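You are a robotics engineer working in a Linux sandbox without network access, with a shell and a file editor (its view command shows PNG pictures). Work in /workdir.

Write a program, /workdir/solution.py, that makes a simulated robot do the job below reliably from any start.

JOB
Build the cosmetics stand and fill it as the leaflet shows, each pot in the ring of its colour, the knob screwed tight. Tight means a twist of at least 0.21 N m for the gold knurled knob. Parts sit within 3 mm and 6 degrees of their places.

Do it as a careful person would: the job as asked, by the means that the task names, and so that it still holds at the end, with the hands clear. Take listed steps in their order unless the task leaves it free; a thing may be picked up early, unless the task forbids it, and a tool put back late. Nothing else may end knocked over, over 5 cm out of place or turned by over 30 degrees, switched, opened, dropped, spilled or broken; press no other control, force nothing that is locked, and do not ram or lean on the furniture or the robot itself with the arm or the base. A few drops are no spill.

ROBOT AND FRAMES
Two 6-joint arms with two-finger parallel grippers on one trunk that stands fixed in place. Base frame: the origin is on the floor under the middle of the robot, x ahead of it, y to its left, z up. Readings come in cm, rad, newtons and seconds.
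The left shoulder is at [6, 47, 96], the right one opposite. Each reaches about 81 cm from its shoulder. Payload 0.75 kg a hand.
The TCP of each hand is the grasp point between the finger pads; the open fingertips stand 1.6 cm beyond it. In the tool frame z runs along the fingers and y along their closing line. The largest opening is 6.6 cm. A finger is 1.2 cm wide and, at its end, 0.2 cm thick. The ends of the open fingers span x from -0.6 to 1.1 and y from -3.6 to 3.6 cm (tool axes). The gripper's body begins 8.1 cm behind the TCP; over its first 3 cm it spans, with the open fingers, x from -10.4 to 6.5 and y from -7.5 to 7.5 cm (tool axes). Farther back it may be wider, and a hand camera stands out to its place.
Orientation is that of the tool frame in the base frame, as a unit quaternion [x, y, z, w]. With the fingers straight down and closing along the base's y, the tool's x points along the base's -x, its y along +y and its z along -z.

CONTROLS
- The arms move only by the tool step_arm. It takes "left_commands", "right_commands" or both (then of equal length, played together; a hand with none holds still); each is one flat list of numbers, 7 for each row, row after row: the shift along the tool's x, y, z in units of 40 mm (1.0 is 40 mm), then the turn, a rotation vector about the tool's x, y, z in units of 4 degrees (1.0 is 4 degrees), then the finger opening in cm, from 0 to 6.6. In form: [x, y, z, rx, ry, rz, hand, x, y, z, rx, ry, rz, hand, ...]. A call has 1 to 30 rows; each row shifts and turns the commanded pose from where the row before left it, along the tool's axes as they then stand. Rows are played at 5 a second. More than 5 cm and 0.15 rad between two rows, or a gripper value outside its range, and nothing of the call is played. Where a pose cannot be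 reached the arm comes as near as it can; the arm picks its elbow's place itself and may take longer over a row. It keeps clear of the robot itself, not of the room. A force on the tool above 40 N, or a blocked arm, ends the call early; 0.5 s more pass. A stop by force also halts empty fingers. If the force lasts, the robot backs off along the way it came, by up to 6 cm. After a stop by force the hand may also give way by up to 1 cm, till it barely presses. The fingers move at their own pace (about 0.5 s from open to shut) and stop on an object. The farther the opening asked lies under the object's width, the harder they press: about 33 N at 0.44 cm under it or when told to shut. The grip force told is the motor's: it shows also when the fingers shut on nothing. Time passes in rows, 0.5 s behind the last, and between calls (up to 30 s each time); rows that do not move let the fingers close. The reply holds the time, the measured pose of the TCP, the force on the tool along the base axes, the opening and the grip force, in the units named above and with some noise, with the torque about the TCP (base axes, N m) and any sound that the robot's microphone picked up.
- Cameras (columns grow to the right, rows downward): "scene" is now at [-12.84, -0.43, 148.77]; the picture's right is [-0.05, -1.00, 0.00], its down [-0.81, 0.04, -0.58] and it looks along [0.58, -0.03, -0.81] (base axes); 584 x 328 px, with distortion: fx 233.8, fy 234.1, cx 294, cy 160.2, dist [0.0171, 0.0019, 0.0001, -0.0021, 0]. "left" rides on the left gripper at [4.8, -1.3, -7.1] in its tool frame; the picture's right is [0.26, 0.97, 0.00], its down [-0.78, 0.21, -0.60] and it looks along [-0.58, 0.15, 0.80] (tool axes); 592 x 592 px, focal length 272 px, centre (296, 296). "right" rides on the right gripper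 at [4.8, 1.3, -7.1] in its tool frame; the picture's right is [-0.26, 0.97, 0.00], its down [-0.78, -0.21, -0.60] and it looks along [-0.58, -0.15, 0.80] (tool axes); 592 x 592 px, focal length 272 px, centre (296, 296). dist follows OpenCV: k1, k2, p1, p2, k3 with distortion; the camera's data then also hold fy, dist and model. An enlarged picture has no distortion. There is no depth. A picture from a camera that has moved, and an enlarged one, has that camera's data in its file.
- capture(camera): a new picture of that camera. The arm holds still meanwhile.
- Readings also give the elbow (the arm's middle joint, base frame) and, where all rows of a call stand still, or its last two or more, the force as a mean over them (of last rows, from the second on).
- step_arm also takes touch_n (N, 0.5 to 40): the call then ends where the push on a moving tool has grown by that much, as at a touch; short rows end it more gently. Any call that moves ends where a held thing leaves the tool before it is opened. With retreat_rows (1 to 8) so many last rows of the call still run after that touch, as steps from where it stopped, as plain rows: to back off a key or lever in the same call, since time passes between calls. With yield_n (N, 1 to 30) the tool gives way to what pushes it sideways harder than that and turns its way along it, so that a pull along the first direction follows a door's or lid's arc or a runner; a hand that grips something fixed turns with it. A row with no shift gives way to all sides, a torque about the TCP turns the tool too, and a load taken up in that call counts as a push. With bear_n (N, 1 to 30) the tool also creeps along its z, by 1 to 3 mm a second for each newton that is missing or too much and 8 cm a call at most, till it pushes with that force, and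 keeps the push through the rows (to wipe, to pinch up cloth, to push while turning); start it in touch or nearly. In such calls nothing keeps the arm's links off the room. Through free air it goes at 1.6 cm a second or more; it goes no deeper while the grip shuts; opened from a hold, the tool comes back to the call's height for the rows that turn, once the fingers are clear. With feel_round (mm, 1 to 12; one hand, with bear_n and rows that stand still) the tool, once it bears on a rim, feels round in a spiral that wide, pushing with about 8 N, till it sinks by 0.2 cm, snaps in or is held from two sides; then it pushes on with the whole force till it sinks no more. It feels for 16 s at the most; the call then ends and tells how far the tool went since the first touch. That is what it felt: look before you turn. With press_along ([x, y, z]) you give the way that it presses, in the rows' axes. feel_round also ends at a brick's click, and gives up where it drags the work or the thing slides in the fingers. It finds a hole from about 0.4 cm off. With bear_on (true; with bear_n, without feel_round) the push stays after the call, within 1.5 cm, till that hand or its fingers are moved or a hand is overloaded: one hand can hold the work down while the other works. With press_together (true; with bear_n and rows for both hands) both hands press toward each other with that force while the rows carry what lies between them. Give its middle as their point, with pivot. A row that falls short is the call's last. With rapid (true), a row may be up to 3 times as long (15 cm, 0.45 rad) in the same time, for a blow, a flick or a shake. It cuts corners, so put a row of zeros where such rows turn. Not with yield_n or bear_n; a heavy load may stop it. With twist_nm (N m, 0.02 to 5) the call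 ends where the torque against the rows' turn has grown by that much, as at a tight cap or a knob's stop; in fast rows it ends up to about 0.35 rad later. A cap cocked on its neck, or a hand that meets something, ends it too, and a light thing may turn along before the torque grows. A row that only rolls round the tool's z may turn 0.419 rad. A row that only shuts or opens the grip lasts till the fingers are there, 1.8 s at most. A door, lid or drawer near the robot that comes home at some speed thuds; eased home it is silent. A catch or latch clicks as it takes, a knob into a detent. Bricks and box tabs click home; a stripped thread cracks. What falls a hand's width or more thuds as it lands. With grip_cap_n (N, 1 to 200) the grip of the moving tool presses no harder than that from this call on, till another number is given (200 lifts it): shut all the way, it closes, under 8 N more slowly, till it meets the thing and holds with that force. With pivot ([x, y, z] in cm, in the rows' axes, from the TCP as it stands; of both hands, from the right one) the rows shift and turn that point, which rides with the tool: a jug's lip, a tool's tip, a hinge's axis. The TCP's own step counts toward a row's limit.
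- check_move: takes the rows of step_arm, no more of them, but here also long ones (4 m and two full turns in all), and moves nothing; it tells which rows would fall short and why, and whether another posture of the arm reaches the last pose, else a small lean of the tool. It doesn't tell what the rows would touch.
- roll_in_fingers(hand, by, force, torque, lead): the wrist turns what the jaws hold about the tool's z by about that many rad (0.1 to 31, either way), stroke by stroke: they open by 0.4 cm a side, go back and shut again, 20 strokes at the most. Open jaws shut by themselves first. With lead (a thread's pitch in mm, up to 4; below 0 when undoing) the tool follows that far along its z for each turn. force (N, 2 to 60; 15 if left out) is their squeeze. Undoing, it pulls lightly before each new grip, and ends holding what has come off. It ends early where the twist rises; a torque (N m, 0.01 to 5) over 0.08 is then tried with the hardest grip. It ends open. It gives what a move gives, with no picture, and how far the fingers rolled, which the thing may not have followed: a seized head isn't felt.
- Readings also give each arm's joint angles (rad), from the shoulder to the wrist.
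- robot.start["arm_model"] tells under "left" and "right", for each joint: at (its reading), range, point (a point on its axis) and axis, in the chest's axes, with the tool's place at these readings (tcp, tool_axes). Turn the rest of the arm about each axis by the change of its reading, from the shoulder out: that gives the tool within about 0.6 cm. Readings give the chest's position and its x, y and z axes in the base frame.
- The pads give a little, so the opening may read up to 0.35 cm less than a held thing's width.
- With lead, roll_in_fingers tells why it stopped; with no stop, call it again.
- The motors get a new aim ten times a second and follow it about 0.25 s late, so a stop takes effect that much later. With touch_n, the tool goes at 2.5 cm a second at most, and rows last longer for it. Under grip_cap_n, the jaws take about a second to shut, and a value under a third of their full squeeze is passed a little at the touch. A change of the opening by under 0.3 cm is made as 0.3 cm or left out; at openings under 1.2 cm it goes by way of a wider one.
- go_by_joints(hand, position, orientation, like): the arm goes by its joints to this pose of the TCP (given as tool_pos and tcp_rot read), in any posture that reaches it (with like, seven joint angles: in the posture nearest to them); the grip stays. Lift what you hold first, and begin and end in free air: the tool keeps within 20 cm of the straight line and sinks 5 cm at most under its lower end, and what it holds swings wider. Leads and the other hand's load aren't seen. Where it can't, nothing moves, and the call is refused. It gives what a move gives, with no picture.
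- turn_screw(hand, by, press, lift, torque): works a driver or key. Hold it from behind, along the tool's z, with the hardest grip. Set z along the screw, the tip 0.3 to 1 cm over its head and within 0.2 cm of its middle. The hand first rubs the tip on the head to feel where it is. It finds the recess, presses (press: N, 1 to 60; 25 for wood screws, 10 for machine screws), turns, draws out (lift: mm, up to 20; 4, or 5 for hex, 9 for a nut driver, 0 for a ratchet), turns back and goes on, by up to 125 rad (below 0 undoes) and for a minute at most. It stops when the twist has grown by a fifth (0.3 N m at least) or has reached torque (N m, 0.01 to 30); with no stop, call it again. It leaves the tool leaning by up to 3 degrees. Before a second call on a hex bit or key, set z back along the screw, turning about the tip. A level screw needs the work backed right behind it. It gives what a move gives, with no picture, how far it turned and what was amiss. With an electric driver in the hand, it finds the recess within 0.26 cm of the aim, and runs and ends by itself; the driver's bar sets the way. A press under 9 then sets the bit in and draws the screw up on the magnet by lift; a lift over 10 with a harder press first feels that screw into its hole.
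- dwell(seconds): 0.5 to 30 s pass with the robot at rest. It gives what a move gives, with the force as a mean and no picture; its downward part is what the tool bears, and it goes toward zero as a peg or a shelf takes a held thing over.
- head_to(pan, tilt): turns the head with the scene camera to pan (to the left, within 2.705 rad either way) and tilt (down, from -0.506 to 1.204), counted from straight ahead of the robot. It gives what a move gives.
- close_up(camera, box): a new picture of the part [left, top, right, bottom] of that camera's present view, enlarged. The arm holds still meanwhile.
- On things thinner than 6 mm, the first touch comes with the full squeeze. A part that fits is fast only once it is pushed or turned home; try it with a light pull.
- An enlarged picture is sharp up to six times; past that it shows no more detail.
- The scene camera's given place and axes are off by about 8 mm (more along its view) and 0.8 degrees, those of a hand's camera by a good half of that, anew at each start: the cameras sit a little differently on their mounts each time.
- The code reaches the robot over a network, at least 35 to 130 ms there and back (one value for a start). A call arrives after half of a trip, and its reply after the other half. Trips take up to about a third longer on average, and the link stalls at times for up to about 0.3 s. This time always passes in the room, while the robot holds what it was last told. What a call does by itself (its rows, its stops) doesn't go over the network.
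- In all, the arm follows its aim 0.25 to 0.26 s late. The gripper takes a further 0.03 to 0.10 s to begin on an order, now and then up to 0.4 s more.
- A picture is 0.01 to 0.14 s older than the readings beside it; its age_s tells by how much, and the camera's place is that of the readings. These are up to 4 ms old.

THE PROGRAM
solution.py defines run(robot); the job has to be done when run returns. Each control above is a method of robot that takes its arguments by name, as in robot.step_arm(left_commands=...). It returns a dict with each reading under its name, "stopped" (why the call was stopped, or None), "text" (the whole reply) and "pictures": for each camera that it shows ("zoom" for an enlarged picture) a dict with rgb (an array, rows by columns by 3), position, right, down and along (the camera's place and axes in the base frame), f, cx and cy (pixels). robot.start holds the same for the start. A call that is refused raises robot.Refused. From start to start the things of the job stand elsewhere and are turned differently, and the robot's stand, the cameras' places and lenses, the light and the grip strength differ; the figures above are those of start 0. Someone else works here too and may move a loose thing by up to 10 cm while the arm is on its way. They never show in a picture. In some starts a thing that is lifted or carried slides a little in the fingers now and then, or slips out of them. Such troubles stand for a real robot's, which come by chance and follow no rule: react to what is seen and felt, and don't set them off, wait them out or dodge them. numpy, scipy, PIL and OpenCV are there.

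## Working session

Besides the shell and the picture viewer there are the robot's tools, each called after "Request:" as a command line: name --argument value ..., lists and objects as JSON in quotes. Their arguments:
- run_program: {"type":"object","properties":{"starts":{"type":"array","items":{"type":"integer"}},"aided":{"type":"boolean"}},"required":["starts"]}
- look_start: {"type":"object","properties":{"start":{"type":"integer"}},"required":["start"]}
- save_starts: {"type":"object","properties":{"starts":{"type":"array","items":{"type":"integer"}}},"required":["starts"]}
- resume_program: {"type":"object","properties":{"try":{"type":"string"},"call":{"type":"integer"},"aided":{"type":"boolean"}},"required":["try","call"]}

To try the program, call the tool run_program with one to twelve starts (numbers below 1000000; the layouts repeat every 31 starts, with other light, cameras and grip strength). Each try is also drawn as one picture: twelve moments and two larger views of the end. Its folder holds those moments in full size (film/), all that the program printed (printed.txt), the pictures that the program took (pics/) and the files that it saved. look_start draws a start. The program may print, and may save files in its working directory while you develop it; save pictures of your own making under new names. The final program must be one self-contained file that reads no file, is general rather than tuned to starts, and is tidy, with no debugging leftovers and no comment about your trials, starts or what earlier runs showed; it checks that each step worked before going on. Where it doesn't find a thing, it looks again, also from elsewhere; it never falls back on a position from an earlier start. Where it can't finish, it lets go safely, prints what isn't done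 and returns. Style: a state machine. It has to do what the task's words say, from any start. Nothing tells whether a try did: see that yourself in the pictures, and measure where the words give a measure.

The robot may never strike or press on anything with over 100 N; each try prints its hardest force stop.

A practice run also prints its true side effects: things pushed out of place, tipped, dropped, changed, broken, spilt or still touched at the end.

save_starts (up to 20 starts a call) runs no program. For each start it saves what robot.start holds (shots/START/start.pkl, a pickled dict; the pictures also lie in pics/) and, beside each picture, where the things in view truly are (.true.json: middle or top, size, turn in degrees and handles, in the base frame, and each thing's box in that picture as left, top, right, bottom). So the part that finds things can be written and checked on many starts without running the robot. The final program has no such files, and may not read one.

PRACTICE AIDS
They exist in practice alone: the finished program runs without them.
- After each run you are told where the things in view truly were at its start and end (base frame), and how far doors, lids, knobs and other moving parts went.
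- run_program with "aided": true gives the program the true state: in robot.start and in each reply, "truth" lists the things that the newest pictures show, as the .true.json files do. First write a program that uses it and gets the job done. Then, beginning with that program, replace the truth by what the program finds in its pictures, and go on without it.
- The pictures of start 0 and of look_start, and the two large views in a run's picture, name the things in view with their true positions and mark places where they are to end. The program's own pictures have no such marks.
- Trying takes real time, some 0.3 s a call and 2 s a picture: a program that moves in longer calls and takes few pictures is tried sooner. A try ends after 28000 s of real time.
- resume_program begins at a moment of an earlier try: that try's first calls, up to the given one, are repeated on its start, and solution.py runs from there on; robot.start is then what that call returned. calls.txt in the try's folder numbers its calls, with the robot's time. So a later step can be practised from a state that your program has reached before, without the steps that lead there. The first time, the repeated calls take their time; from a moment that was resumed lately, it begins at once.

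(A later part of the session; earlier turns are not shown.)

```bash
cd /workdir && cat src/i_job.py | head -520
```

```text
# ------------------------------------------------------------------ the job

class State(Enum):
    STOW = auto()
    LOCATE = auto()
    CALIBRATE = auto()
    SURVEY = auto()
    SEARCH = auto()
    CHOOSE = auto()
    HAUL = auto()
    PUSH = auto()
    PICK = auto()
    CARRY = auto()
    LINE_UP = auto()
    INSERT = auto()
    REPLAN = auto()
    SET_DOWN = auto()
    SCREW = auto()
    TIGHTEN = auto()
    RELEASE = auto()
    RECOVER = auto()
    GIVE_UP = auto()
    FINISH = auto()


class Job:
    """The state machine: each state is the method of its name, and returns the next state."""

    SEEN = 0.45           # the least share of a thing's edges that a picture has to show
    TIGHT = 0.21          # the twist in N m that the knob has to take
    PATIENCE = 12         # troubles and moves that may pass with no part getting onto the stand
    SEARCH_ORDER = [TRAY, DISH, DIVIDER, *POTS, LIPSTICK, COLUMN, SPACER, WASHER, KNOB]

    def __init__(self, robot):
        self.robot, self.world = robot, World()
        self.arms = [Arm(robot, side, robot.start["chest position"]) for side in ("left", "right")]
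        self.head = None
        self.calibrated = False
        self.move = None          # the move that is under way
        self.hold = None          # the pose of its thing in the tool's frame, while it is held
        self.way_out = None       # a tool pose straight toward which the working arm gets clear
        self.guide = 0            # the number of the guide that the held part enters next
        self.attempts = 0         # how often it has stuck
        self.failed = None        # the state in which the last trouble came
        self.setbacks = 0

    def run(self, state=State.STOW):
        while state:
            if self.setbacks > self.PATIENCE + 5:
                state = State.GIVE_UP
            try:
                state = getattr(self, state.name.lower())()
            except Trouble as trouble:
                print(f"{state.name.lower()}: {trouble}")
                self.failed, self.setbacks = state, self.setbacks + 1
                state = None if state is State.GIVE_UP else State.RECOVER
        missing = Counter(thing.kind.name for thing in self.world.loose)
        print("not done: " + ", ".join(f"{count} x {name}" for name, count in missing.items()) if missing else "done")

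    @property
    def planner(self):
        return Planner(self.world, self.arms)

    @property
    def arm(self):
        return self.move.pick.arm

    @property
    def thing(self):
        return self.move.thing

    @property
    def held(self):
        """The pose of the thing in the hand."""
        return self.arm.pose @ self.hold

    def go(self, arm, posture):
        """Takes an arm, with what it holds, on a free way to a posture."""
        if self.hold is not None and arm is self.arm:
            route = self.planner.route(arm, arm.joints, posture, arm.width, self.thing, self.hold)
        else:
            route = self.planner.route(arm, arm.joints, posture, max(arm.opening, arm.width))
        if not route:
            raise Trouble(f"there is no free way for the {arm.side} arm")
        arm.travel(route)

    def park(self, keep=None):
        for arm in self.arms:
            if arm is not keep and np.abs(arm.joints - arm.park).max() > 0.15:
                self.go(arm, arm.park)

    # ---- getting to know the place

    def stow(self):
        for arm in self.arms:
            arm.stow()
            arm.find_mount()
        return State.LOCATE

    def overview(self):
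        corners = np.array(list(product((19, 80), (-56, 60), (74, 82))))
        return self.head.look(corners, 3, 2)

    def locate(self):
        self.head = Head(self.robot, pan=0.1 * (0, 1, -1)[self.setbacks % 3])
        world, view = self.world, self.overview()
        world.foot.pose, world.mat = None, find_mat(view)
        if world.mat is None:
            raise Trouble("the mat is not to be seen")
        foot = Finder(world, view).find(world.foot, self.SEEN)
        if foot is None:
            raise Trouble("the stand's foot is not to be seen")
        world.foot.pose = upright(foot, MAT)
        fit = Fitter([view], world.stand(), middle=UP * 2).find(world.foot.pose, spread(1.5, 1.0, 1.0, 2), 5)
        self.head.correction = world.foot.pose @ inverse(fit.pose)
        view.pose = self.head.correction @ view.pose
        guess = upright(self.head.correction @ world.mat, MAT)
        world.mat = Fitter([view], [(World.MAT_SHAPE, np.eye(4))]).find(guess, spread(1, 0, 0, 2)).pose
        world.rings = Finder(world, view).ring_colours()
        return State.CALIBRATE

    def calibrate(self):
        world = self.world
        for arm in self.arms:
            calibration, solids = Calibration(arm, world.foot.pose), world.solids()

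            def is_free(q):
                balls = arm.bulk(q, Arm.OPEN)
                return (balls[:-6, 2] - balls[:-6, 3]).min() > 100 and world.clearance(balls + (0, 0, 0, 2), solids) > 2.5

            postures = calibration.viewpoints(is_free, 11)
            wanted, spare = postures[:7], postures[7:]
            while wanted:
                q = wanted.pop(np.argmin([np.abs(p - arm.joints).max() for p in wanted]))
                direct = all(is_free(p) for p in np.linspace(arm.joints, q, 9)[1:-1])
                arm.travel([q] if direct else [arm.park, q])
                whole, screens = arm.look(), [arm.screen()]
                doubt = spread(2, 1.5, 3.5) if len(calibration.sightings) < 3 else spread(1, 1, 2)
                fit = Fitter([whole], world.stand(), screens, UP * 2).find(world.foot.pose, doubt, 5)
                near = arm.look(apply(fit.pose, FOOT.outline[FOOT.outline[:, 2] < 11]), 0.5)
                fit = Fitter([whole, near], world.stand(), screens, UP * 2).refine(fit.pose, fit.pose, spread(1, 1, 3))
                if fit.match > 0.55:
                    calibration.add(near, fit.pose)
                if not wanted and spare and calibration.agreeing() < 6:
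                    wanted.append(spare.pop(0))
            arm.travel([arm.park])
            if calibration.agreeing() < 4:
                raise Trouble(f"the {arm.side} hand's views of the foot do not agree")
        self.calibrated = True
        return State.SURVEY

    def survey(self):
        """Checks in a picture of the table that all is where it was, and looks for what is not."""
        world = self.world
        self.park()
        finder = Finder(world, self.overview(), mirages=world.mirages)
        stand = finder.stand(self.SEEN)
        if stand is None:
            raise Trouble("the stand is not to be seen")
        world.foot.pose = stand
        if self.hold is not None:
            self.thing.pose = self.held
        for thing in world.loose:
            if thing.pose is not None and not self.holds(thing):
                thing.pose = finder.confirm(thing, self.SEEN)
        self.find_missing(finder)
        if self.hold is not None:
            return State.REPLAN
        if not world.due() or self.setbacks > self.PATIENCE:
            return State.FINISH
        return State.CHOOSE if self.ready() else State.SEARCH

    def holds(self, thing):
        return self.hold is not None and thing is self.thing

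    def ready(self):
        """The parts that are due and whose places are known."""
        return [thing for thing in self.world.due() if thing.pose is not None]

    def find_missing(self, finder):
        for thing in sorted(self.world.loose, key=lambda t: self.SEARCH_ORDER.index(t.kind)):
            if thing.pose is None:
                thing.pose = finder.find(thing, self.SEEN)

    def search(self):
        """Looks over the table with the hands' cameras till a part that is due shows."""
        for radius, arm in product((27, 47), self.arms):
            self.park(arm)
            for waist in np.array([-0.2, -0.65, -1.05]) * arm.hand:
                tool = arm.base @ spin(waist) @ pose(rot_y(np.pi - 0.3), (radius, 0, 8))
                if self.planner.route(arm, arm.joints, arm.posture(tool), Arm.OPEN):
                    arm.opening = Arm.OPEN
                    self.go(arm, arm.posture(tool))
                    self.find_missing(Finder(self.world, arm.look(), [arm.screen()]))
                    if self.ready():
                        return State.CHOOSE
        self.setbacks += 3
        raise Trouble(f"the {self.world.due()[0].kind.name} is not to be seen")

    def doubt(self, thing):
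        """Forgets where a part was seen."""
        self.world.mirages.append((thing.kind, thing.pose))
        thing.pose = None

    # ---- one move

    def choose(self):
        things = self.ready()
        self.move = self.planner.next_move(things)
        if not self.move:
            for thing in things:
                self.doubt(thing)
            raise Trouble(f"there is no way to move the {things[0].kind.name}")
        self.setbacks += not self.move.onto_stand
        self.attempts = 0
        self.park(self.arm)
        if self.thing is not self.world.foot:
            return State.PICK
        return State.PUSH if self.move.pick.grip in PUSHES else State.HAUL

    def sight_stand(self, arm, views, doubt):
        """Puts the stand's pose right by what a hand's camera shows."""
        world = self.world
        others = world.screens([world.foot]) + [arm.screen()]
        fitter = Fitter(views, world.stand(), others, UP * 2)
        fit = fitter.find(world.foot.pose, doubt)
        if fit.count > 60:
            if fit.match < Finder.SURE:
                fit = best_of([fit, fitter.find(world.foot.pose, np.maximum(doubt, spread(0.8, 0.3, 1.2, 5)), 5)])
            if fit.match < self.SEEN + 0.1:
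                raise Trouble("the stand is not where it was")
            world.foot.pose = fit.pose
        return fit

    def sight(self, arm, views, thing, doubt):
        """A part's pose, near the known one, by what a hand's camera shows."""
        others = self.world.screens([thing]) + [arm.screen()]
        return Fitter(views, [(thing.kind.shape, np.eye(4))], others, thing.kind.middle).find(thing.pose, doubt)

    def approach(self, visit):
        arm = visit.arm
        arm.opening = visit.opening
        self.go(arm, arm.posture(visit.near))
        self.way_out = visit.near

    def reach(self, visit):
        """Takes the hand from its way in to the thing."""
        arm, tool, way = visit.arm, visit.tool, -unit(visit.back)
        arm.settle(np.eye(4), shift(*way * -3.5) @ tool, (0.2, 0.12, 0.3), way, rounds=4)
        for short, step in ((0.9, 1.0), (0.3, 0.35), (0.0, 0.35)):
            left = (tool - arm.pose)[:3, 3]
            if left @ way > short + 0.1:
                arm.glide(left - way * short, step=step)
        if apart(arm.pose, tool)[0] > 0.45:
            raise Trouble(f"the hand does not get to the {self.thing.kind.name}")

    def grasp(self, visit):
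        arm = visit.arm
        self.reach(visit)
        hold = inverse(arm.pose) @ visit.place
        hold[1, 3] = inverse(visit.grip.tool)[1, 3]
        arm.grip(0.0, grip_cap_n=self.thing.kind.squeeze)
        if not max(-0.45, Arm.EMPTY - visit.grip.width) < arm.width - visit.grip.width < 0.3:
            raise Trouble(f"the {self.thing.kind.name} is not well in the hand")
        self.hold = hold

    @property
    def has_slipped(self):
        return self.arm.width < max(Arm.EMPTY, 0.3 * self.move.pick.grip.width)

    def check_grip(self):
        if self.has_slipped:
            raise Trouble(f"the {self.thing.kind.name} has slipped out")

    def let_go(self, visit):
        arm = visit.arm
        arm.grip(visit.opening)
        self.hold, self.way_out = None, shift(*visit.back) @ arm.pose
        arm.glide(UP * Arm.SLACK * 0.7, visit.back)
        self.way_out = None

    def approach_stand(self):
        """Takes the hand near the stand, and returns the move's starting place in the foot's frame."""
        visit, foot = self.move.pick, self.world.foot
        known = inverse(foot.pose) @ visit.place
        self.approach(visit)
        self.sight_stand(self.arm, [self.arm.look()], spread(0.5, 0.1, 0.3, 2))
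        visit.place = foot.pose @ known
        return known

    def push(self):
        """Slides the stand over the mat, with the shut fingers against its rim."""
        move, arm, foot = self.move, self.arm, self.world.foot
        self.approach_stand()
        arm.grip(0.0)
        self.reach(move.pick)
        start, way = foot.pose, (move.put.place - move.pick.place)[:3, 3] * (1, 1, 0)
        try:
            for tool in line(move.pick.tool, way + unit(way), 1.5)[1:]:
                arm.glide((tool - arm.pose)[:3, 3], step=0.5)
                if apart(arm.pose, tool)[0] > 3.5:
                    raise Trouble("the stand does not slide")
        finally:
            foot.pose = shift(*(arm.pose - move.pick.tool)[:3, 3] * (1, 1, 0)) @ start
            arm.draw(-unit(way) * 1.5)
            self.way_out = None
            arm.draw(move.put.back)
        with suppress(Trouble):
            self.sight_stand(arm, [arm.look()], spread(1.5, 0.1, 0.3, 10))
        return State.SURVEY

    def haul(self):
        """Lifts the stand a little by its post, and sets it down elsewhere."""
        move, arm, foot = self.move, self.arm, self.world.foot
        known = self.approach_stand()
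        self.grasp(move.pick)
        gripped = arm.pose
        arm.draw(UP * move.pick.rise, step=0.7)
        self.check_grip()
        foot.pose = move.put.place @ inverse(known)
        arm.steer(shift(*(arm.pose - gripped)[:3, 3]) @ move.put.place @ inverse(self.hold), step=0.8)
        self.bring_down(gripped[2, 3])
        foot.pose = upright(self.held @ inverse(known), MAT)
        self.let_go(move.put)
        with suppress(Trouble):
            self.sight_stand(arm, [arm.look()], spread(1.0, 0.1, 0.3, 8))
        return State.SURVEY

    def bring_down(self, height):
        """Lowers the hand to a height, or till its load stands."""
        arm = self.arm
        arm.glide(-UP * (0.5 * Arm.SLACK + max(arm.pose[2, 3] - height - 0.5, 0)), step=0.5)
        for _ in range(8):
            before = arm.pose[2, 3]
            if before < height + 0.1:
                return
            arm.glide(-UP * 0.4, step=0.3)
            if before - arm.pose[2, 3] < 0.15 and before < height + 0.8:
                return

    def pick(self):
        visit, arm, thing = self.move.pick, self.arm, self.thing
        known, lying = inverse(thing.pose) @ visit.place, lean_of(thing.pose) > 1
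        self.approach(visit)
        view = arm.look(apply(thing.pose, thing.kind.outline), 2.0)
        fit = self.sight(arm, [view], thing, spread(0.6, 0.1 if thing.kind is DIVIDER else 0.4, 2,
                                                    5 if thing.kind.folds or lying else 0))
        if fit.match < self.SEEN:
            self.doubt(thing)
            thing.pose = Finder(self.world, arm.look(), [arm.screen()]).find(thing, self.SEEN + 0.1)
            if thing.pose is None:
                raise Trouble(f"the {thing.kind.name} is not where it was")
            self.way_out, self.setbacks = None, self.setbacks + 1
            return State.CHOOSE
        distance, angle = apart(thing.pose, fit.pose)
        thing.pose = fit.pose
        if distance > 1.2 or angle > 9 * DEG:
            self.way_out, self.setbacks = None, self.setbacks + 1
            return State.CHOOSE
        visit.place = thing.pose @ known
        self.grasp(visit)
        self.way_out = shift(z=visit.rise) @ arm.pose
        if thing.kind is KNOB and self.move.onto_stand and apart(self.held, self.goal())[0] < 1.2:
            return State.SCREW
        arm.draw(UP * visit.rise)
        self.way_out = None
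        self.check_grip()
        return State.CARRY

    def carry(self):
        self.go(self.arm, self.arm.posture(self.move.put.above))
        self.way_out = self.move.put.above
        self.check_grip()
        return State.LINE_UP if self.move.onto_stand else State.SET_DOWN

    def measure(self, doubt):
        """Finds how the part lies in the hand, and where the stand is."""
        arm, thing = self.arm, self.thing
        points = apply(self.held, thing.kind.outline)
        views = [arm.look(), arm.look(np.r_[points, points - UP * 2], 0.5)]
        thing.pose = self.held
        fit = self.sight(arm, views, thing, spread(doubt, doubt, 12 * doubt))
        if fit.match < Finder.SURE:
            for x, z, turn in product((-0.8, 0, 0.8), (-0.8, 0, 0.8, 1.6), (-0.25, 0, 0.25)):
                thing.pose = arm.pose @ shift(x, 0, z + 0.8) @ pose(rot_y(turn)) @ shift(z=-0.8) @ self.hold
                other = self.sight(arm, views, thing, spread(0.25, 0.25, 4))
                if other.match > fit.match + 0.05 and other.count > 0.5 * fit.count:
                    fit = other
        thing.pose = self.held
        if fit.match < self.SEEN:
            raise Trouble(f"the {thing.kind.name} is not to be seen in the hand")
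        thing.pose, self.hold = fit.pose, inverse(arm.pose) @ fit.pose
        if self.move.onto_stand:
            self.sight_stand(arm, views, spread(2 * doubt, 0.1, 0.2, 12 * doubt))
            for host in self.world.parts:
                if (host.kind, thing.kind) in ((COLUMN, DIVIDER), (TRAY, LIPSTICK)):
                    self.sight_seat(arm, views, host, host.seat, spread(0.05, 0, 0, 1))

    def sight_seat(self, arm, views, thing, seat, doubt):
        """Puts a part on the stand, as near to a seat as the views show it."""
        foot = self.world.foot.pose
        thing.seat, thing.pose = None, foot @ seat
        fit = self.sight(arm, views, thing, doubt)
        found = inverse(foot) @ fit.pose if fit.match > self.SEEN else seat
        thing.seat = upright(found, seat[2, 3])
        return fit

    def seat(self):
        """The seat that the held part is to take, in the foot's frame."""
        wanted = inverse(self.world.foot.pose) @ self.move.put.place
        return min(self.world.seats(self.thing.kind), key=lambda seat: apart(seat, wanted)[0])

    def goal(self):
        """The pose that the held part is to take."""
        place = self.world.foot.pose @ self.seat() if self.move.onto_stand else self.move.put.place
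        return self.thing.kind.turned_like(place, self.held)

    def height(self):
        """How far the held part is over its goal."""
        return (self.held - self.goal())[2, 3]

    def lead(self, x):
        """A frame in the part at x along its seat, and its goal, which leaves that end of the part some room."""
        goal = self.goal()
        frame = inverse(goal) @ self.world.foot.pose @ self.seat() @ shift(x) if x else np.eye(4)
        return frame, goal @ frame @ shift(-np.sign(x) * (0.1 + self.guide * (0.15 + 0.1 * self.attempts)))

    def aside(self, x):
        """The level shift that brings the held part's point at x over its goal."""
        frame, goal = self.lead(x)
        return (goal - self.held @ frame)[:3, 3] * (1, 1, 0)

    def lower(self, height, step, x=0.0):
        """Takes the held part down to a height over its goal, and tells whether it gets there."""
        lag = 0.0
        while self.height() > height + 0.1 and lag < 0.75:
            before = self.height()
            down = min(before - height + 0.05, 3.0)
            self.arm.glide(self.aside(x) * 0.7 * (down > 1.5) - UP * down, step=step)
            lag += 0.95 * down - (before - self.height())
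        return self.height() < height + 0.2

    def line_up(self):
        """Holds the part squarely over its first guide, unless it has come to lie otherwise in the hand."""
        kind, self.guide = self.thing.kind, 0
        x, over = kind.mouths[0][0], shift(z=kind.depth + 0.7)
        self.measure(0.3)
        for room in (1.4, 1.9, 1.9):
            distance, angle = apart(self.hold, inverse(self.move.put.grip.tool))
            if distance > 0.6 or angle > 5 * DEG:
                return State.REPLAN
            frame, goal = self.lead(x)
            self.arm.settle(self.hold @ frame, over @ goal, kind.play)
            self.measure(0.1)
            frame, goal = self.lead(x)
            miss = inverse(over @ goal) @ self.held @ frame
            if norm(miss[:3, 3] / kind.play) < room and lean_of(miss) < 1.5 * DEG:
                break
        return State.INSERT

    def enter(self, x, top):
        """Lowers the held part into a guide that begins this high over its seat, and tells whether it is seen in it."""
        inside = max(top - 0.6, self.thing.kind.drop)
        if self.guide and not self.lower(top + 0.4, 1.0, x):
            return False
        if not self.lower(inside, 0.3, x):
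            self.arm.feel(3, 4)
            if self.height() > top - 0.15 or not self.lower(inside, 0.3, x):
                return False
        self.measure(0.15)
        return self.height() < inside + 0.25 and apart(self.held, self.goal())[1] < 4 * DEG

    def insert(self):
        """Takes the part through its next guide; where it sticks, it is raised for another attempt."""
        kind = self.thing.kind
        x, mouth = kind.mouths[self.guide]
        if self.enter(x, mouth - kind.level):
            if self.guide + 1 < len(kind.mouths):
                self.guide += 1
                return State.INSERT
            if self.lower(kind.drop + 0.5, 1.0, x) and self.lower(kind.drop, 0.3, x):
                return State.SCREW if kind is KNOB else State.RELEASE
        self.attempts += 1
        if self.attempts % 4 == 0:
            raise Trouble(f"the {kind.name} does not go in")
        self.arm.draw(UP * max(mouth - kind.level + 1.2 - self.height(), 1.0), step=0.7)
        self.check_grip()
        if not self.guide:
            return State.LINE_UP
        self.measure(0.3)
        self.arm.glide(self.aside(x) * 1.5 - UP * Arm.SLACK)
        return State.INSERT

    def replan(self):
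        """Finds a goal for the part as it lies in the hand: its seat, or else a place on the mat."""
        move, self.way_out = self.move, None
        self.thing.pose = self.held
        grip = Grip(inverse(self.hold), move.pick.grip.width, 0.0)
        may_seat = self.thing.failures[move.pick.grip] < 2 and self.setbacks <= self.PATIENCE
        self.move = self.planner.from_hand(move, grip, may_seat) or move
        if self.move is move:
            raise Trouble(f"there is no place for the {self.thing.kind.name}")
        return State.CARRY

    def set_down(self):
        with suppress(Trouble):
            self.measure(0.3)
        self.arm.settle(self.hold, shift(z=1.0) @ self.goal(), (0.5, 0.5, 0.4), rounds=3)
        self.lower(-0.05, 0.4)
        return State.RELEASE

    def regrip(self, angle):
        """Lets the knob go, turns the wrist back to an angle, sees how high the knob is and grips it again."""
        arm, knob, grip = self.arm, self.thing, self.move.put.grip
        height = self.height()
        knob.pose, self.hold = self.held, None
        arm.grip(grip.width + 2)
        arm.roll(angle)
```

```bash
cd /workdir && sed -n 520,630p src/i_job.py; cat src/e_arm.py
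```

```text
        arm.roll(angle)
        views = [arm.look(), arm.look(apply(knob.pose, KNOB.outline), 1.5)]
        self.sight_stand(arm, views, spread(0.3, 0.1, 0.2, 2))
        knob.pose = self.world.foot.pose @ shift(z=KNOB.level + height)
        fit = self.sight(arm, views, knob, spread(0.03, 0.15))
        if fit.match < self.SEEN:
            raise Trouble("the knob is not to be seen on the post")
        knob.pose = fit.pose
        off = (knob.pose @ grip.tool - arm.pose)[:3, 3]
        if norm(off[:2]) > 0.4 or abs(off[2]) > 1.2:
            raise Trouble("the hand has left the knob's middle")
        if abs(off[2]) > 0.2:
            arm.glide(UP * off[2], step=0.3)
        self.hold = inverse(arm.pose) @ knob.pose
        arm.grip(0.0)
        self.check_grip()

    def screw(self):
        """Turns the knob down by one stroke of the wrist: pressed on till the thread has it, slowly near its seat."""
        arm, before, seated = self.arm, self.height(), False
        if before > KNOB.drop - 0.15:
            arm.roll(Arm.STROKE, 0.25, twist_nm=0.2, bear_n=4)
            arm.glide(UP * 0.5 * Arm.SLACK)
        elif before > 0.2:
            arm.roll(Arm.STROKE, twist_nm=0.2)
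        else:
            seated = not arm.roll(Arm.STROKE, 0.09, twist_nm=0.12)
        self.regrip(0.0 if seated else -Arm.STROKE)
        self.setbacks += before - self.height() < 0.02
        return State.TIGHTEN if seated else State.SCREW

    def tighten(self):
        """Turns the seated knob on in small steps, till two readings show that it is well over tight."""
        twists = [0.0]
        for angle in np.arange(1, 26) * 0.04:
            self.arm.roll(angle, 0.021)
            twists = sorted([*twists, self.arm.twist])
            if twists[-2] > 1.5 * self.TIGHT:
                break
        if twists[-2] < 1.2 * self.TIGHT:
            raise Trouble("the knob does not get tight")
        return State.RELEASE

    def release(self):
        """Lets the part go, and looks whether it stays where it should."""
        arm, thing, onto_stand = self.arm, self.thing, self.move.onto_stand
        seat, thing.pose = onto_stand and self.seat(), self.goal()
        self.let_go(self.move.put)
        views = [arm.look(), arm.look(apply(thing.pose, thing.kind.outline), 1.0)]
        if onto_stand:
            self.sight_stand(arm, views, spread(0.3, 0.1, 0.2, 1.5))
        yaw = 4 * bool(thing.kind.folds)
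        loose = self.sight(arm, views, thing, spread(0.3, 0.3, 3, yaw))
        if onto_stand:
            fit = self.sight_seat(arm, views, thing, seat, spread(0.15, 0.04, 0.5, yaw))
            distance, angle = apart(seat, thing.seat)
            if fit.match > max(self.SEEN, 0.78 * loose.match) and distance < 0.27 and angle < 5 * DEG:
                self.setbacks = 0
                return State.SURVEY
        thing.seat, thing.pose = None, loose.pose if loose.match > self.SEEN else None
        if onto_stand or thing.pose is None:
            raise Trouble(f"the {thing.kind.name} is not in its place")
        return State.SURVEY

    # ---- when a step has not worked

    def recover(self):
        """Gets the working hand clear, with the part if it still has it."""
        for arm in self.arms:
            arm.call("dwell", seconds=0.5)
        if not self.calibrated:
            return State.STOW
        if self.failed in (State.HAUL, State.PUSH, State.PICK, State.CARRY, State.LINE_UP, State.INSERT, State.RELEASE):
            self.thing.failures[self.move.pick.grip] += 1
        if self.hold is not None and self.thing is self.world.foot:
            self.bring_down((self.world.foot.pose @ self.move.pick.grip.tool)[2, 3])
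            self.let_go(self.move.put)
        elif self.hold is not None and self.failed in (State.SCREW, State.TIGHTEN):
            self.thing.pose, self.hold = self.held, None
        elif self.hold is not None and self.has_slipped:
            if self.failed is State.INSERT:
                return State.RELEASE
            self.hold = self.thing.pose = None
        if self.way_out is not None:
            way_out, self.way_out = self.way_out, None
            if self.hold is None:
                self.arm.grip(self.move.pick.opening)
            self.arm.glide((way_out - self.arm.pose)[:3, 3] + UP * Arm.SLACK, step=1.0)
        return State.SURVEY

    def give_up(self):
        """Lets what is still in a hand down till it stands, before the hand opens."""
        if self.hold is not None:
            with suppress(Trouble):
                self.arm.glide(UP * (TABLE - self.arm.pose[2, 3]), touch_n=6)
            self.arm.grip(min(self.arm.width + 1.5, Arm.OPEN))
            self.hold = None
            self.arm.glide(UP * 15)
        self.park()

    def finish(self):
        self.park()


def run(robot):
    Job(robot).run()


# ------------------------------------------------------------------ arms

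class Trouble(Exception):
    """A step did not work as planned."""


class Linkage:
    """Kinematics and bulk of one arm; joint angles are counted alike on both sides."""

    UPPER, CRANK, FORE, HAND = np.hypot(30, 6), np.arctan2(6, 30), 30.0, 19.97
    REACH = 59.0
    LOW = np.array([-2.0, -1.60, 0.15, -2.6, 0.25, -2.9])
    HIGH = np.array([2.0, 1.20, 2.80, 2.6, 2.05, 2.9])

    def __init__(self, hand, chest):
        self.hand, self.base = hand, shift(*np.add(chest, (6, 47 * hand, 0)))
        self.finger = np.array([(x, r + 0.05 * (FINGERTIP - z), z, r)
                                for z in (1.45, 1.0, 0.4, -0.3, -1.1, -2.0, -3.0, -4.2, -5.5, -7.0)
                                for r in [np.interp(z, (-4, 1.6), (1.05, 0.13))]
                                for half in [np.interp(z, (-6, -5, 1.6), (2.0, 2.7, 0.6)) - r]
                                for x in np.linspace(-half, half, 4 if z > -2.5 else 3)])
        self.palm = np.array([(x, y, -9.3, 1.7) for x in (-1.2, 1.2) for y in np.linspace(-6.2, 6.2, 7)]
                             + [(-1.4, y, -12.0, 3.1) for y in (-1.5, 1.5)]
                             + [(x, y, -12.3, 2.6) for x in (-5.5, -7.5, -9.5) for y in (-1, 1)]
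                             + [(3.5, -1.4 * hand, -9.0, 1.5), (5.4, -1.45 * hand, -7.9, 1.8), (0, 0, -16, 3.8)])

    def chain(self, q):
        """The tool's pose, and the places of wrist and elbow."""
        waist = self.base[:3, :3] @ rot_z(q[0])
        elbow = self.base[:3, 3] + waist @ rot_y(q[1] + self.CRANK)[:, 2] * self.UPPER
        fore = waist @ rot_y(q[1] + q[2])
        wrist = elbow + fore[:, 2] * self.FORE
        rot = fore @ rot_z(q[3]) @ rot_y(q[4]) @ rot_z(q[5])
        return pose(rot, wrist + rot[:, 2] * self.HAND), wrist, elbow

    def tool(self, q):
        return self.chain(q)[0]

    def wrist(self, tools):
        """The wrist's place, counted from the shoulder."""
        return (tools[..., :3, 3] - tools[..., :3, 2] * self.HAND - self.base[:3, 3]) @ self.base[:3, :3]

    def posture(self, tools):
        """The joint angles for each tool pose, with the wrist bent forward."""
        w = self.wrist(tools)
        span = np.linalg.norm(w, axis=-1)
        waist = np.arctan2(w[..., 1], w[..., 0])
        bend = np.arccos(np.clip((span ** 2 - self.UPPER ** 2 - self.FORE ** 2) / (2 * self.UPPER * self.FORE), -1, 1))
        upper = np.arccos(w[..., 2] / span) - np.arctan2(self.FORE * np.sin(bend), self.UPPER + self.FORE * np.cos(bend))
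        cw, sw, cp, sp = np.cos(waist), np.sin(waist), np.cos(upper + bend), np.sin(upper + bend)
        fore = np.stack([np.stack(axis, -1) for axis in
                         ((cw * cp, sw * cp, -sp), (-sw, cw, 0 * sw), (cw * sp, sw * sp, cp))], -2)
        r = fore @ self.base[:3, :3].T @ tools[..., :3, :3]
        return np.stack([waist, upper - self.CRANK, bend + self.CRANK, np.arctan2(r[..., 1, 2], r[..., 0, 2]),
                         np.arccos(np.clip(r[..., 2, 2], -1, 1)), np.arctan2(r[..., 2, 1], -r[..., 2, 0])], -1)

    def arc(self, start, end, share):
        """A tool pose on the way between two, with the wrist on a smooth curve round the waist's axis."""
        (xa, ya, za), (xb, yb, zb) = self.wrist(start), self.wrist(end)
        flat, rot = complex(xa, ya) ** (1 - share) * complex(xb, yb) ** share, blend(start, end, share)[:3, :3]
        return pose(rot, apply(self.base, (flat.real, flat.imag, za + share * (zb - za))) + rot[:, 2] * self.HAND)

    def reaches(self, tools, spare=0.0):
        q = self.posture(tools)
        within = ((q > self.LOW + 0.1 * spare) & (q < self.HIGH - 0.1 * spare)).all(-1)
        return within & (np.linalg.norm(self.wrist(tools), axis=-1) < self.REACH - spare)

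    def fingers(self, opening):
        """Balls (middle and radius) that fill the fingers, in the tool's frame."""
        one = self.finger + (0, opening / 2, 0, 0)
        return np.r_[one, one * (1, -1, 1, 1)]

    def bulk(self, q, opening, load=()):
        """Balls that fill the forearm, the gripper and its load, in the base frame."""
        tool, wrist, elbow = self.chain(q)
        hand = np.r_[self.fingers(opening), self.palm, np.reshape(load, (-1, 4))]
        fore = np.c_[np.linspace(wrist, elbow, 6), np.full(6, 4.3)]
        return np.r_[np.c_[apply(tool, hand[:, :3]), hand[:, 3]], fore]


class Arm(Linkage):
    """One arm with its gripper and camera. Poses are true ones; `read` is the arm as its motors tell it."""

    OPEN, EMPTY = 6.6, 0.15
    SAG = np.array([0, 0.015, 0.010, 0, 0, 0])
    BACK_OFF = np.array([0.009, 0.032, 0.018, 0, 0, 0])
    STROKE = 2.7          # how far the last joint turns either way
    SLACK = 1.0           # how far the command has to rise before a hand that came down follows

    def __init__(self, robot, side, chest):
        super().__init__(1 if side == "left" else -1, chest)
        self.robot, self.side, self.read = robot, side, Linkage(self.hand, chest)
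        self.offsets, self.mount_error, self.mount, self.lens = np.zeros(6), np.eye(4), None, None
        self.take_readings(robot.start)
        self.aim, self.opening = self.read_pose, self.OPEN
        self.park = self.posture(pose(rot_y(np.pi), (24, 39 * self.hand, 109)))

    def take_readings(self, reply):
        turn, place, self.width, torque = (reply[f"{self.side}_{name}"]
                                           for name in ("tcp_rot", "tool_pos", "gripper_width", "wrist_torque"))
        self.read_pose = pose(Rotation.from_quat(turn).as_matrix(), place)
        self.twist = -self.read_pose[:3, 2] @ torque

    def find_mount(self):
        """Notes where the readings put the camera on the resting hand."""
        self.call("dwell", seconds=1.0)
        before = self.read_pose
        self.lens = self.robot.capture(camera=self.side)["pictures"][self.side]
        self.call("dwell", seconds=0.5)
        self.mount = inverse(blend(before, self.read_pose, 0.5)) @ camera_pose(self.lens)

    @property
    def joints(self):
        return self.read.posture(self.read_pose) + self.offsets

    @property
    def pose(self):
        return self.tool(self.joints)

    def aim_for(self, true):
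        """The command for a true pose, if the joints give way as they do now."""
        return self.read.tool(self.posture(true) - self.joints + self.read.posture(self.aim))

    def as_read(self, move):
        return self.read_pose[:3, :3] @ self.pose[:3, :3].T @ move

    def screen(self):
        """The fingers, as they hide things from the hand's own camera."""
        return Shape(self.fingers(self.width)), self.pose

    def look(self, points=None, margin=0.0):
        """A view of the hand's camera: the whole picture, or enlarged round some points."""
        box = None
        if points is not None:
            local = apply(inverse(self.pose @ self.mount_error @ self.mount), points)
            depth = np.maximum(local[:, 2:], 2.0)
            pixels = self.lens["f"] * local[:, :2] / depth + (self.lens["cx"], self.lens["cy"])
            whole = self.lens["rgb"].shape[0]
            size = max(np.ptp(pixels, axis=0).max() + 2 * margin * self.lens["f"] / depth.min(), whole / 4)
            if size < 0.85 * whole:
                corner = ((pixels.min(0) + pixels.max(0) - size) / 2).clip(0, whole - size - 0.1)
                box = np.r_[corner, corner + size].round(1).tolist()
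        if box:
            view = View(self.robot.close_up(camera=self.side, box=box)["pictures"]["zoom"])
        else:
            view = View(self.robot.capture(camera=self.side)["pictures"][self.side])
        self.read_pose = view.pose @ inverse(self.mount)
        view.pose = self.pose @ self.mount_error @ self.mount
        return view

    def call(self, control, **arguments):
        try:
            reply = getattr(self.robot, control)(**arguments)
        except self.robot.Refused as refusal:
            self.aim = self.read_pose
            raise Trouble(f"the {self.side} arm refused a move: {refusal}")
        self.take_readings(reply)
        return reply

    def play(self, aims, **options):
        """Steps the command through these poses, one row each."""
        for first in range(0, len(aims), 30):
            rows = []
            for aim in aims[first:first + 30]:
                step = inverse(self.aim) @ aim
                move, turn = (step[:3, 3] / 4).round(3), (vector_of(step[:3, :3]) / (4 * DEG)).round(3)
                self.aim = self.aim @ pose(rot_of(turn * 4 * DEG), move * 4)
                rows += [*move.tolist(), *turn.tolist(), float(self.opening)]
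            reply = self.call("step_arm", **{f"{self.side}_commands": rows}, **options)
            if reply["stopped"]:
                self.aim = self.read_pose
                raise Trouble(f"the {self.side} arm stopped: {reply['stopped']}")

    @staticmethod
    def paced(path, shift_step, turn_step):
        """Poses along a path (a function of the share of the way), at most these steps apart, easing in and out."""
        shares = np.linspace(0, 1, 25)
        poses = [path(share) for share in shares]
        steps = np.array([step_between(a, b, a[:3, 3]) for a, b in zip(poses, poses[1:])])
        sizes = np.maximum(np.linalg.norm(steps[:, :3], axis=1) / shift_step, np.linalg.norm(steps[:, 3:], axis=1) / turn_step)
        way = np.r_[0, np.cumsum(sizes + 1e-6)]
        speeds = np.ones(int(way[-1]) + (3 if way[-1] > 2 else 1))
        if len(speeds) > 3:
            speeds[[0, 1, -2, -1]] = 0.3, 0.7, 0.7, 0.3
        return [path(share) for share in np.interp(np.cumsum(speeds) / speeds.sum() * way[-1], way, shares)]

    def travel(self, postures):
        """Goes through these postures, with all joints moving evenly between them."""
        aims, here = [], self.read.posture(self.aim)
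        for q in postures:
            there = q - self.offsets - self.SAG
            aims += self.paced(lambda share: self.read.tool(here + share * (there - here)), 4.4, 0.13)
            here = there
        self.play(aims)
        if norm(self.pose[:3, 3] - self.tool(postures[-1])[:3, 3]) > 4:
            self.aim = self.read_pose
            raise Trouble(f"the {self.side} arm fell short")

    def glide(self, *moves, step=1.5, **options):
        """Shifts the tool along straight lines."""
        aims = [self.aim]
        for move in map(self.as_read, moves):
            start = aims[-1]
            aims += self.paced(lambda share: shift(*move * share) @ start, step, 1.0)
        self.play(aims[1:], **options)

    def draw(self, move, step=1.0):
        """Shifts the tool by at least about this much, however far its command lies the other way."""
        way, goal = unit(move), self.pose[:3, 3] + move
        for _ in range(5):
            short = (goal - self.pose[:3, 3]) @ way
            if short > 0.3:
                self.glide(way * (short + 0.6 * self.SLACK), step=step)

    def steer(self, target, step):
        """Moves and turns the tool along an arc to a pose."""
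        start = self.pose
        self.play(self.paced(lambda share: self.aim_for(self.arc(start, target, share)), step, 0.05 * step))

    def settle(self, frame, target, play, onward=-UP, rounds=6):
        """Brings a frame that rides with the tool to a target pose, and tells whether it is within the play.

        The joints stick, so each try comes from the same side, the one from which the tool is to go onward.
        """
        tool = target @ inverse(frame)
        turns_back = self.posture(shift(*onward) @ tool) - self.posture(tool) < (-0.001, -np.inf, -0.003, 0, 0, 0)
        back_off = np.where(turns_back, -self.BACK_OFF, self.BACK_OFF)
        for done in range(rounds + 1):
            here = self.pose @ frame
            miss = step_between(here, target, here[:3, 3])
            square = norm(miss[3:]) < 0.6 * DEG or done > 2
            near = norm(miss[:3] @ target[:3, :3] / play) < 1
            if done == rounds or done and square and near:
                return near
            if square:
                aim = shift(*self.as_read(miss[:3]) * (0.75 if done > 1 else 1)) @ self.aim
            else:
                aim = self.aim_for(tool)
            q = self.read.posture(aim)
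            back = shift(*self.read.chain(q - back_off)[1] - self.read.chain(q)[1]) @ aim
            start = self.aim
            away = self.paced(lambda share: blend(start, back, share), 2.0, 0.08)
            self.play([*(away if len(away) > 1 else [blend(start, back, 0.5), back]), blend(back, aim, 0.5), aim, aim])

    def tries(self, aims, **options):
        """Plays rows that may well end early, and tells whether they run to their end."""
        before = self.read_pose
        try:
            self.play(aims, **options)
        except Trouble:
            return False
        if "bear_n" in options:
            self.aim = shift(*(self.read_pose - before)[:3, 3]) @ self.aim
        return True

    def feel(self, width, force):
        """Presses what the hand holds down, and feels round for a hole in a spiral of this width in mm."""
        self.tries([self.aim] * 2, bear_n=force, feel_round=width, press_along=(-self.pose[2, :3]).round(3).tolist())

    def roll(self, angle, pace=0.41, **options):
        """Turns the last joint to an angle, and tells whether it gets there."""
        turn = angle - self.read.posture(self.aim)[5]
        return self.tries([self.aim @ spin(a) for a in np.linspace(0, turn, int(abs(turn) / pace) + 2)[1:]], **options)

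    def grip(self, opening, **options):
        self.opening = opening
        self.play([self.aim], **options)

    def swing(self, q):
        """Goes by the joints to a posture."""
        aim = self.read.tool(q)
        signs = np.array([-self.hand, 1, 1, -self.hand, 1, -self.hand])
        reply = self.call("go_by_joints", hand=self.side, position=aim[:3, 3].tolist(),
                          orientation=Rotation.from_matrix(aim[:3, :3]).as_quat().tolist(),
                          like=np.insert(q * signs, 2, 0).tolist())
        self.aim = self.read_pose if reply["stopped"] else aim
        if reply["stopped"]:
            raise Trouble(f"the {self.side} arm stopped: {reply['stopped']}")

    def stow(self):
        """Goes to the parking posture without knowing the room: folded close when it starts on the outer side."""
        q = self.joints
        if q[0] * self.hand > -0.1:
            folded = np.array([q[0], -0.87, 1.9, 0, 1.95, np.pi / 2 * self.hand])
            self.swing(folded)
            self.swing(np.r_[self.park[0], folded[1:]])
        elif self.pose[2, 3] < self.tool(self.park)[2, 3] - 3:
            self.swing(np.minimum(q + (0, -0.22, 0, 0, 0.22, 0), self.HIGH))
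        self.swing(self.park)


class Head:
    """The scene camera, which stays turned to the table."""

    def __init__(self, robot, pan):
        self.robot, self.correction = robot, np.eye(4)
        robot.head_to(pan=pan, tilt=0.9)
        self.whole = View(robot.capture(camera="scene")["pictures"]["scene"])

    def look(self, points, columns=1, rows=1):
        """A view round some points, stitched from enlarged pictures."""
        pixels = self.whole.project(apply(inverse(self.correction), points))[0]
        low, high = pixels.min(0).clip(0, self.whole.size - 20), pixels.max(0).clip(20, self.whole.size)
        tile, tiles = (high - low) / (columns, rows), []
        for at in np.ndindex(columns, rows):
            box = np.r_[(low + tile * at - 3).clip(0), np.minimum(low + tile * at + tile + 3, self.whole.size)]
            tiles.append(self.robot.close_up(camera="scene", box=box.tolist())["pictures"]["zoom"])
        view = View(stitched(tiles))
        view.pose = self.correction @ view.pose
        return view
```

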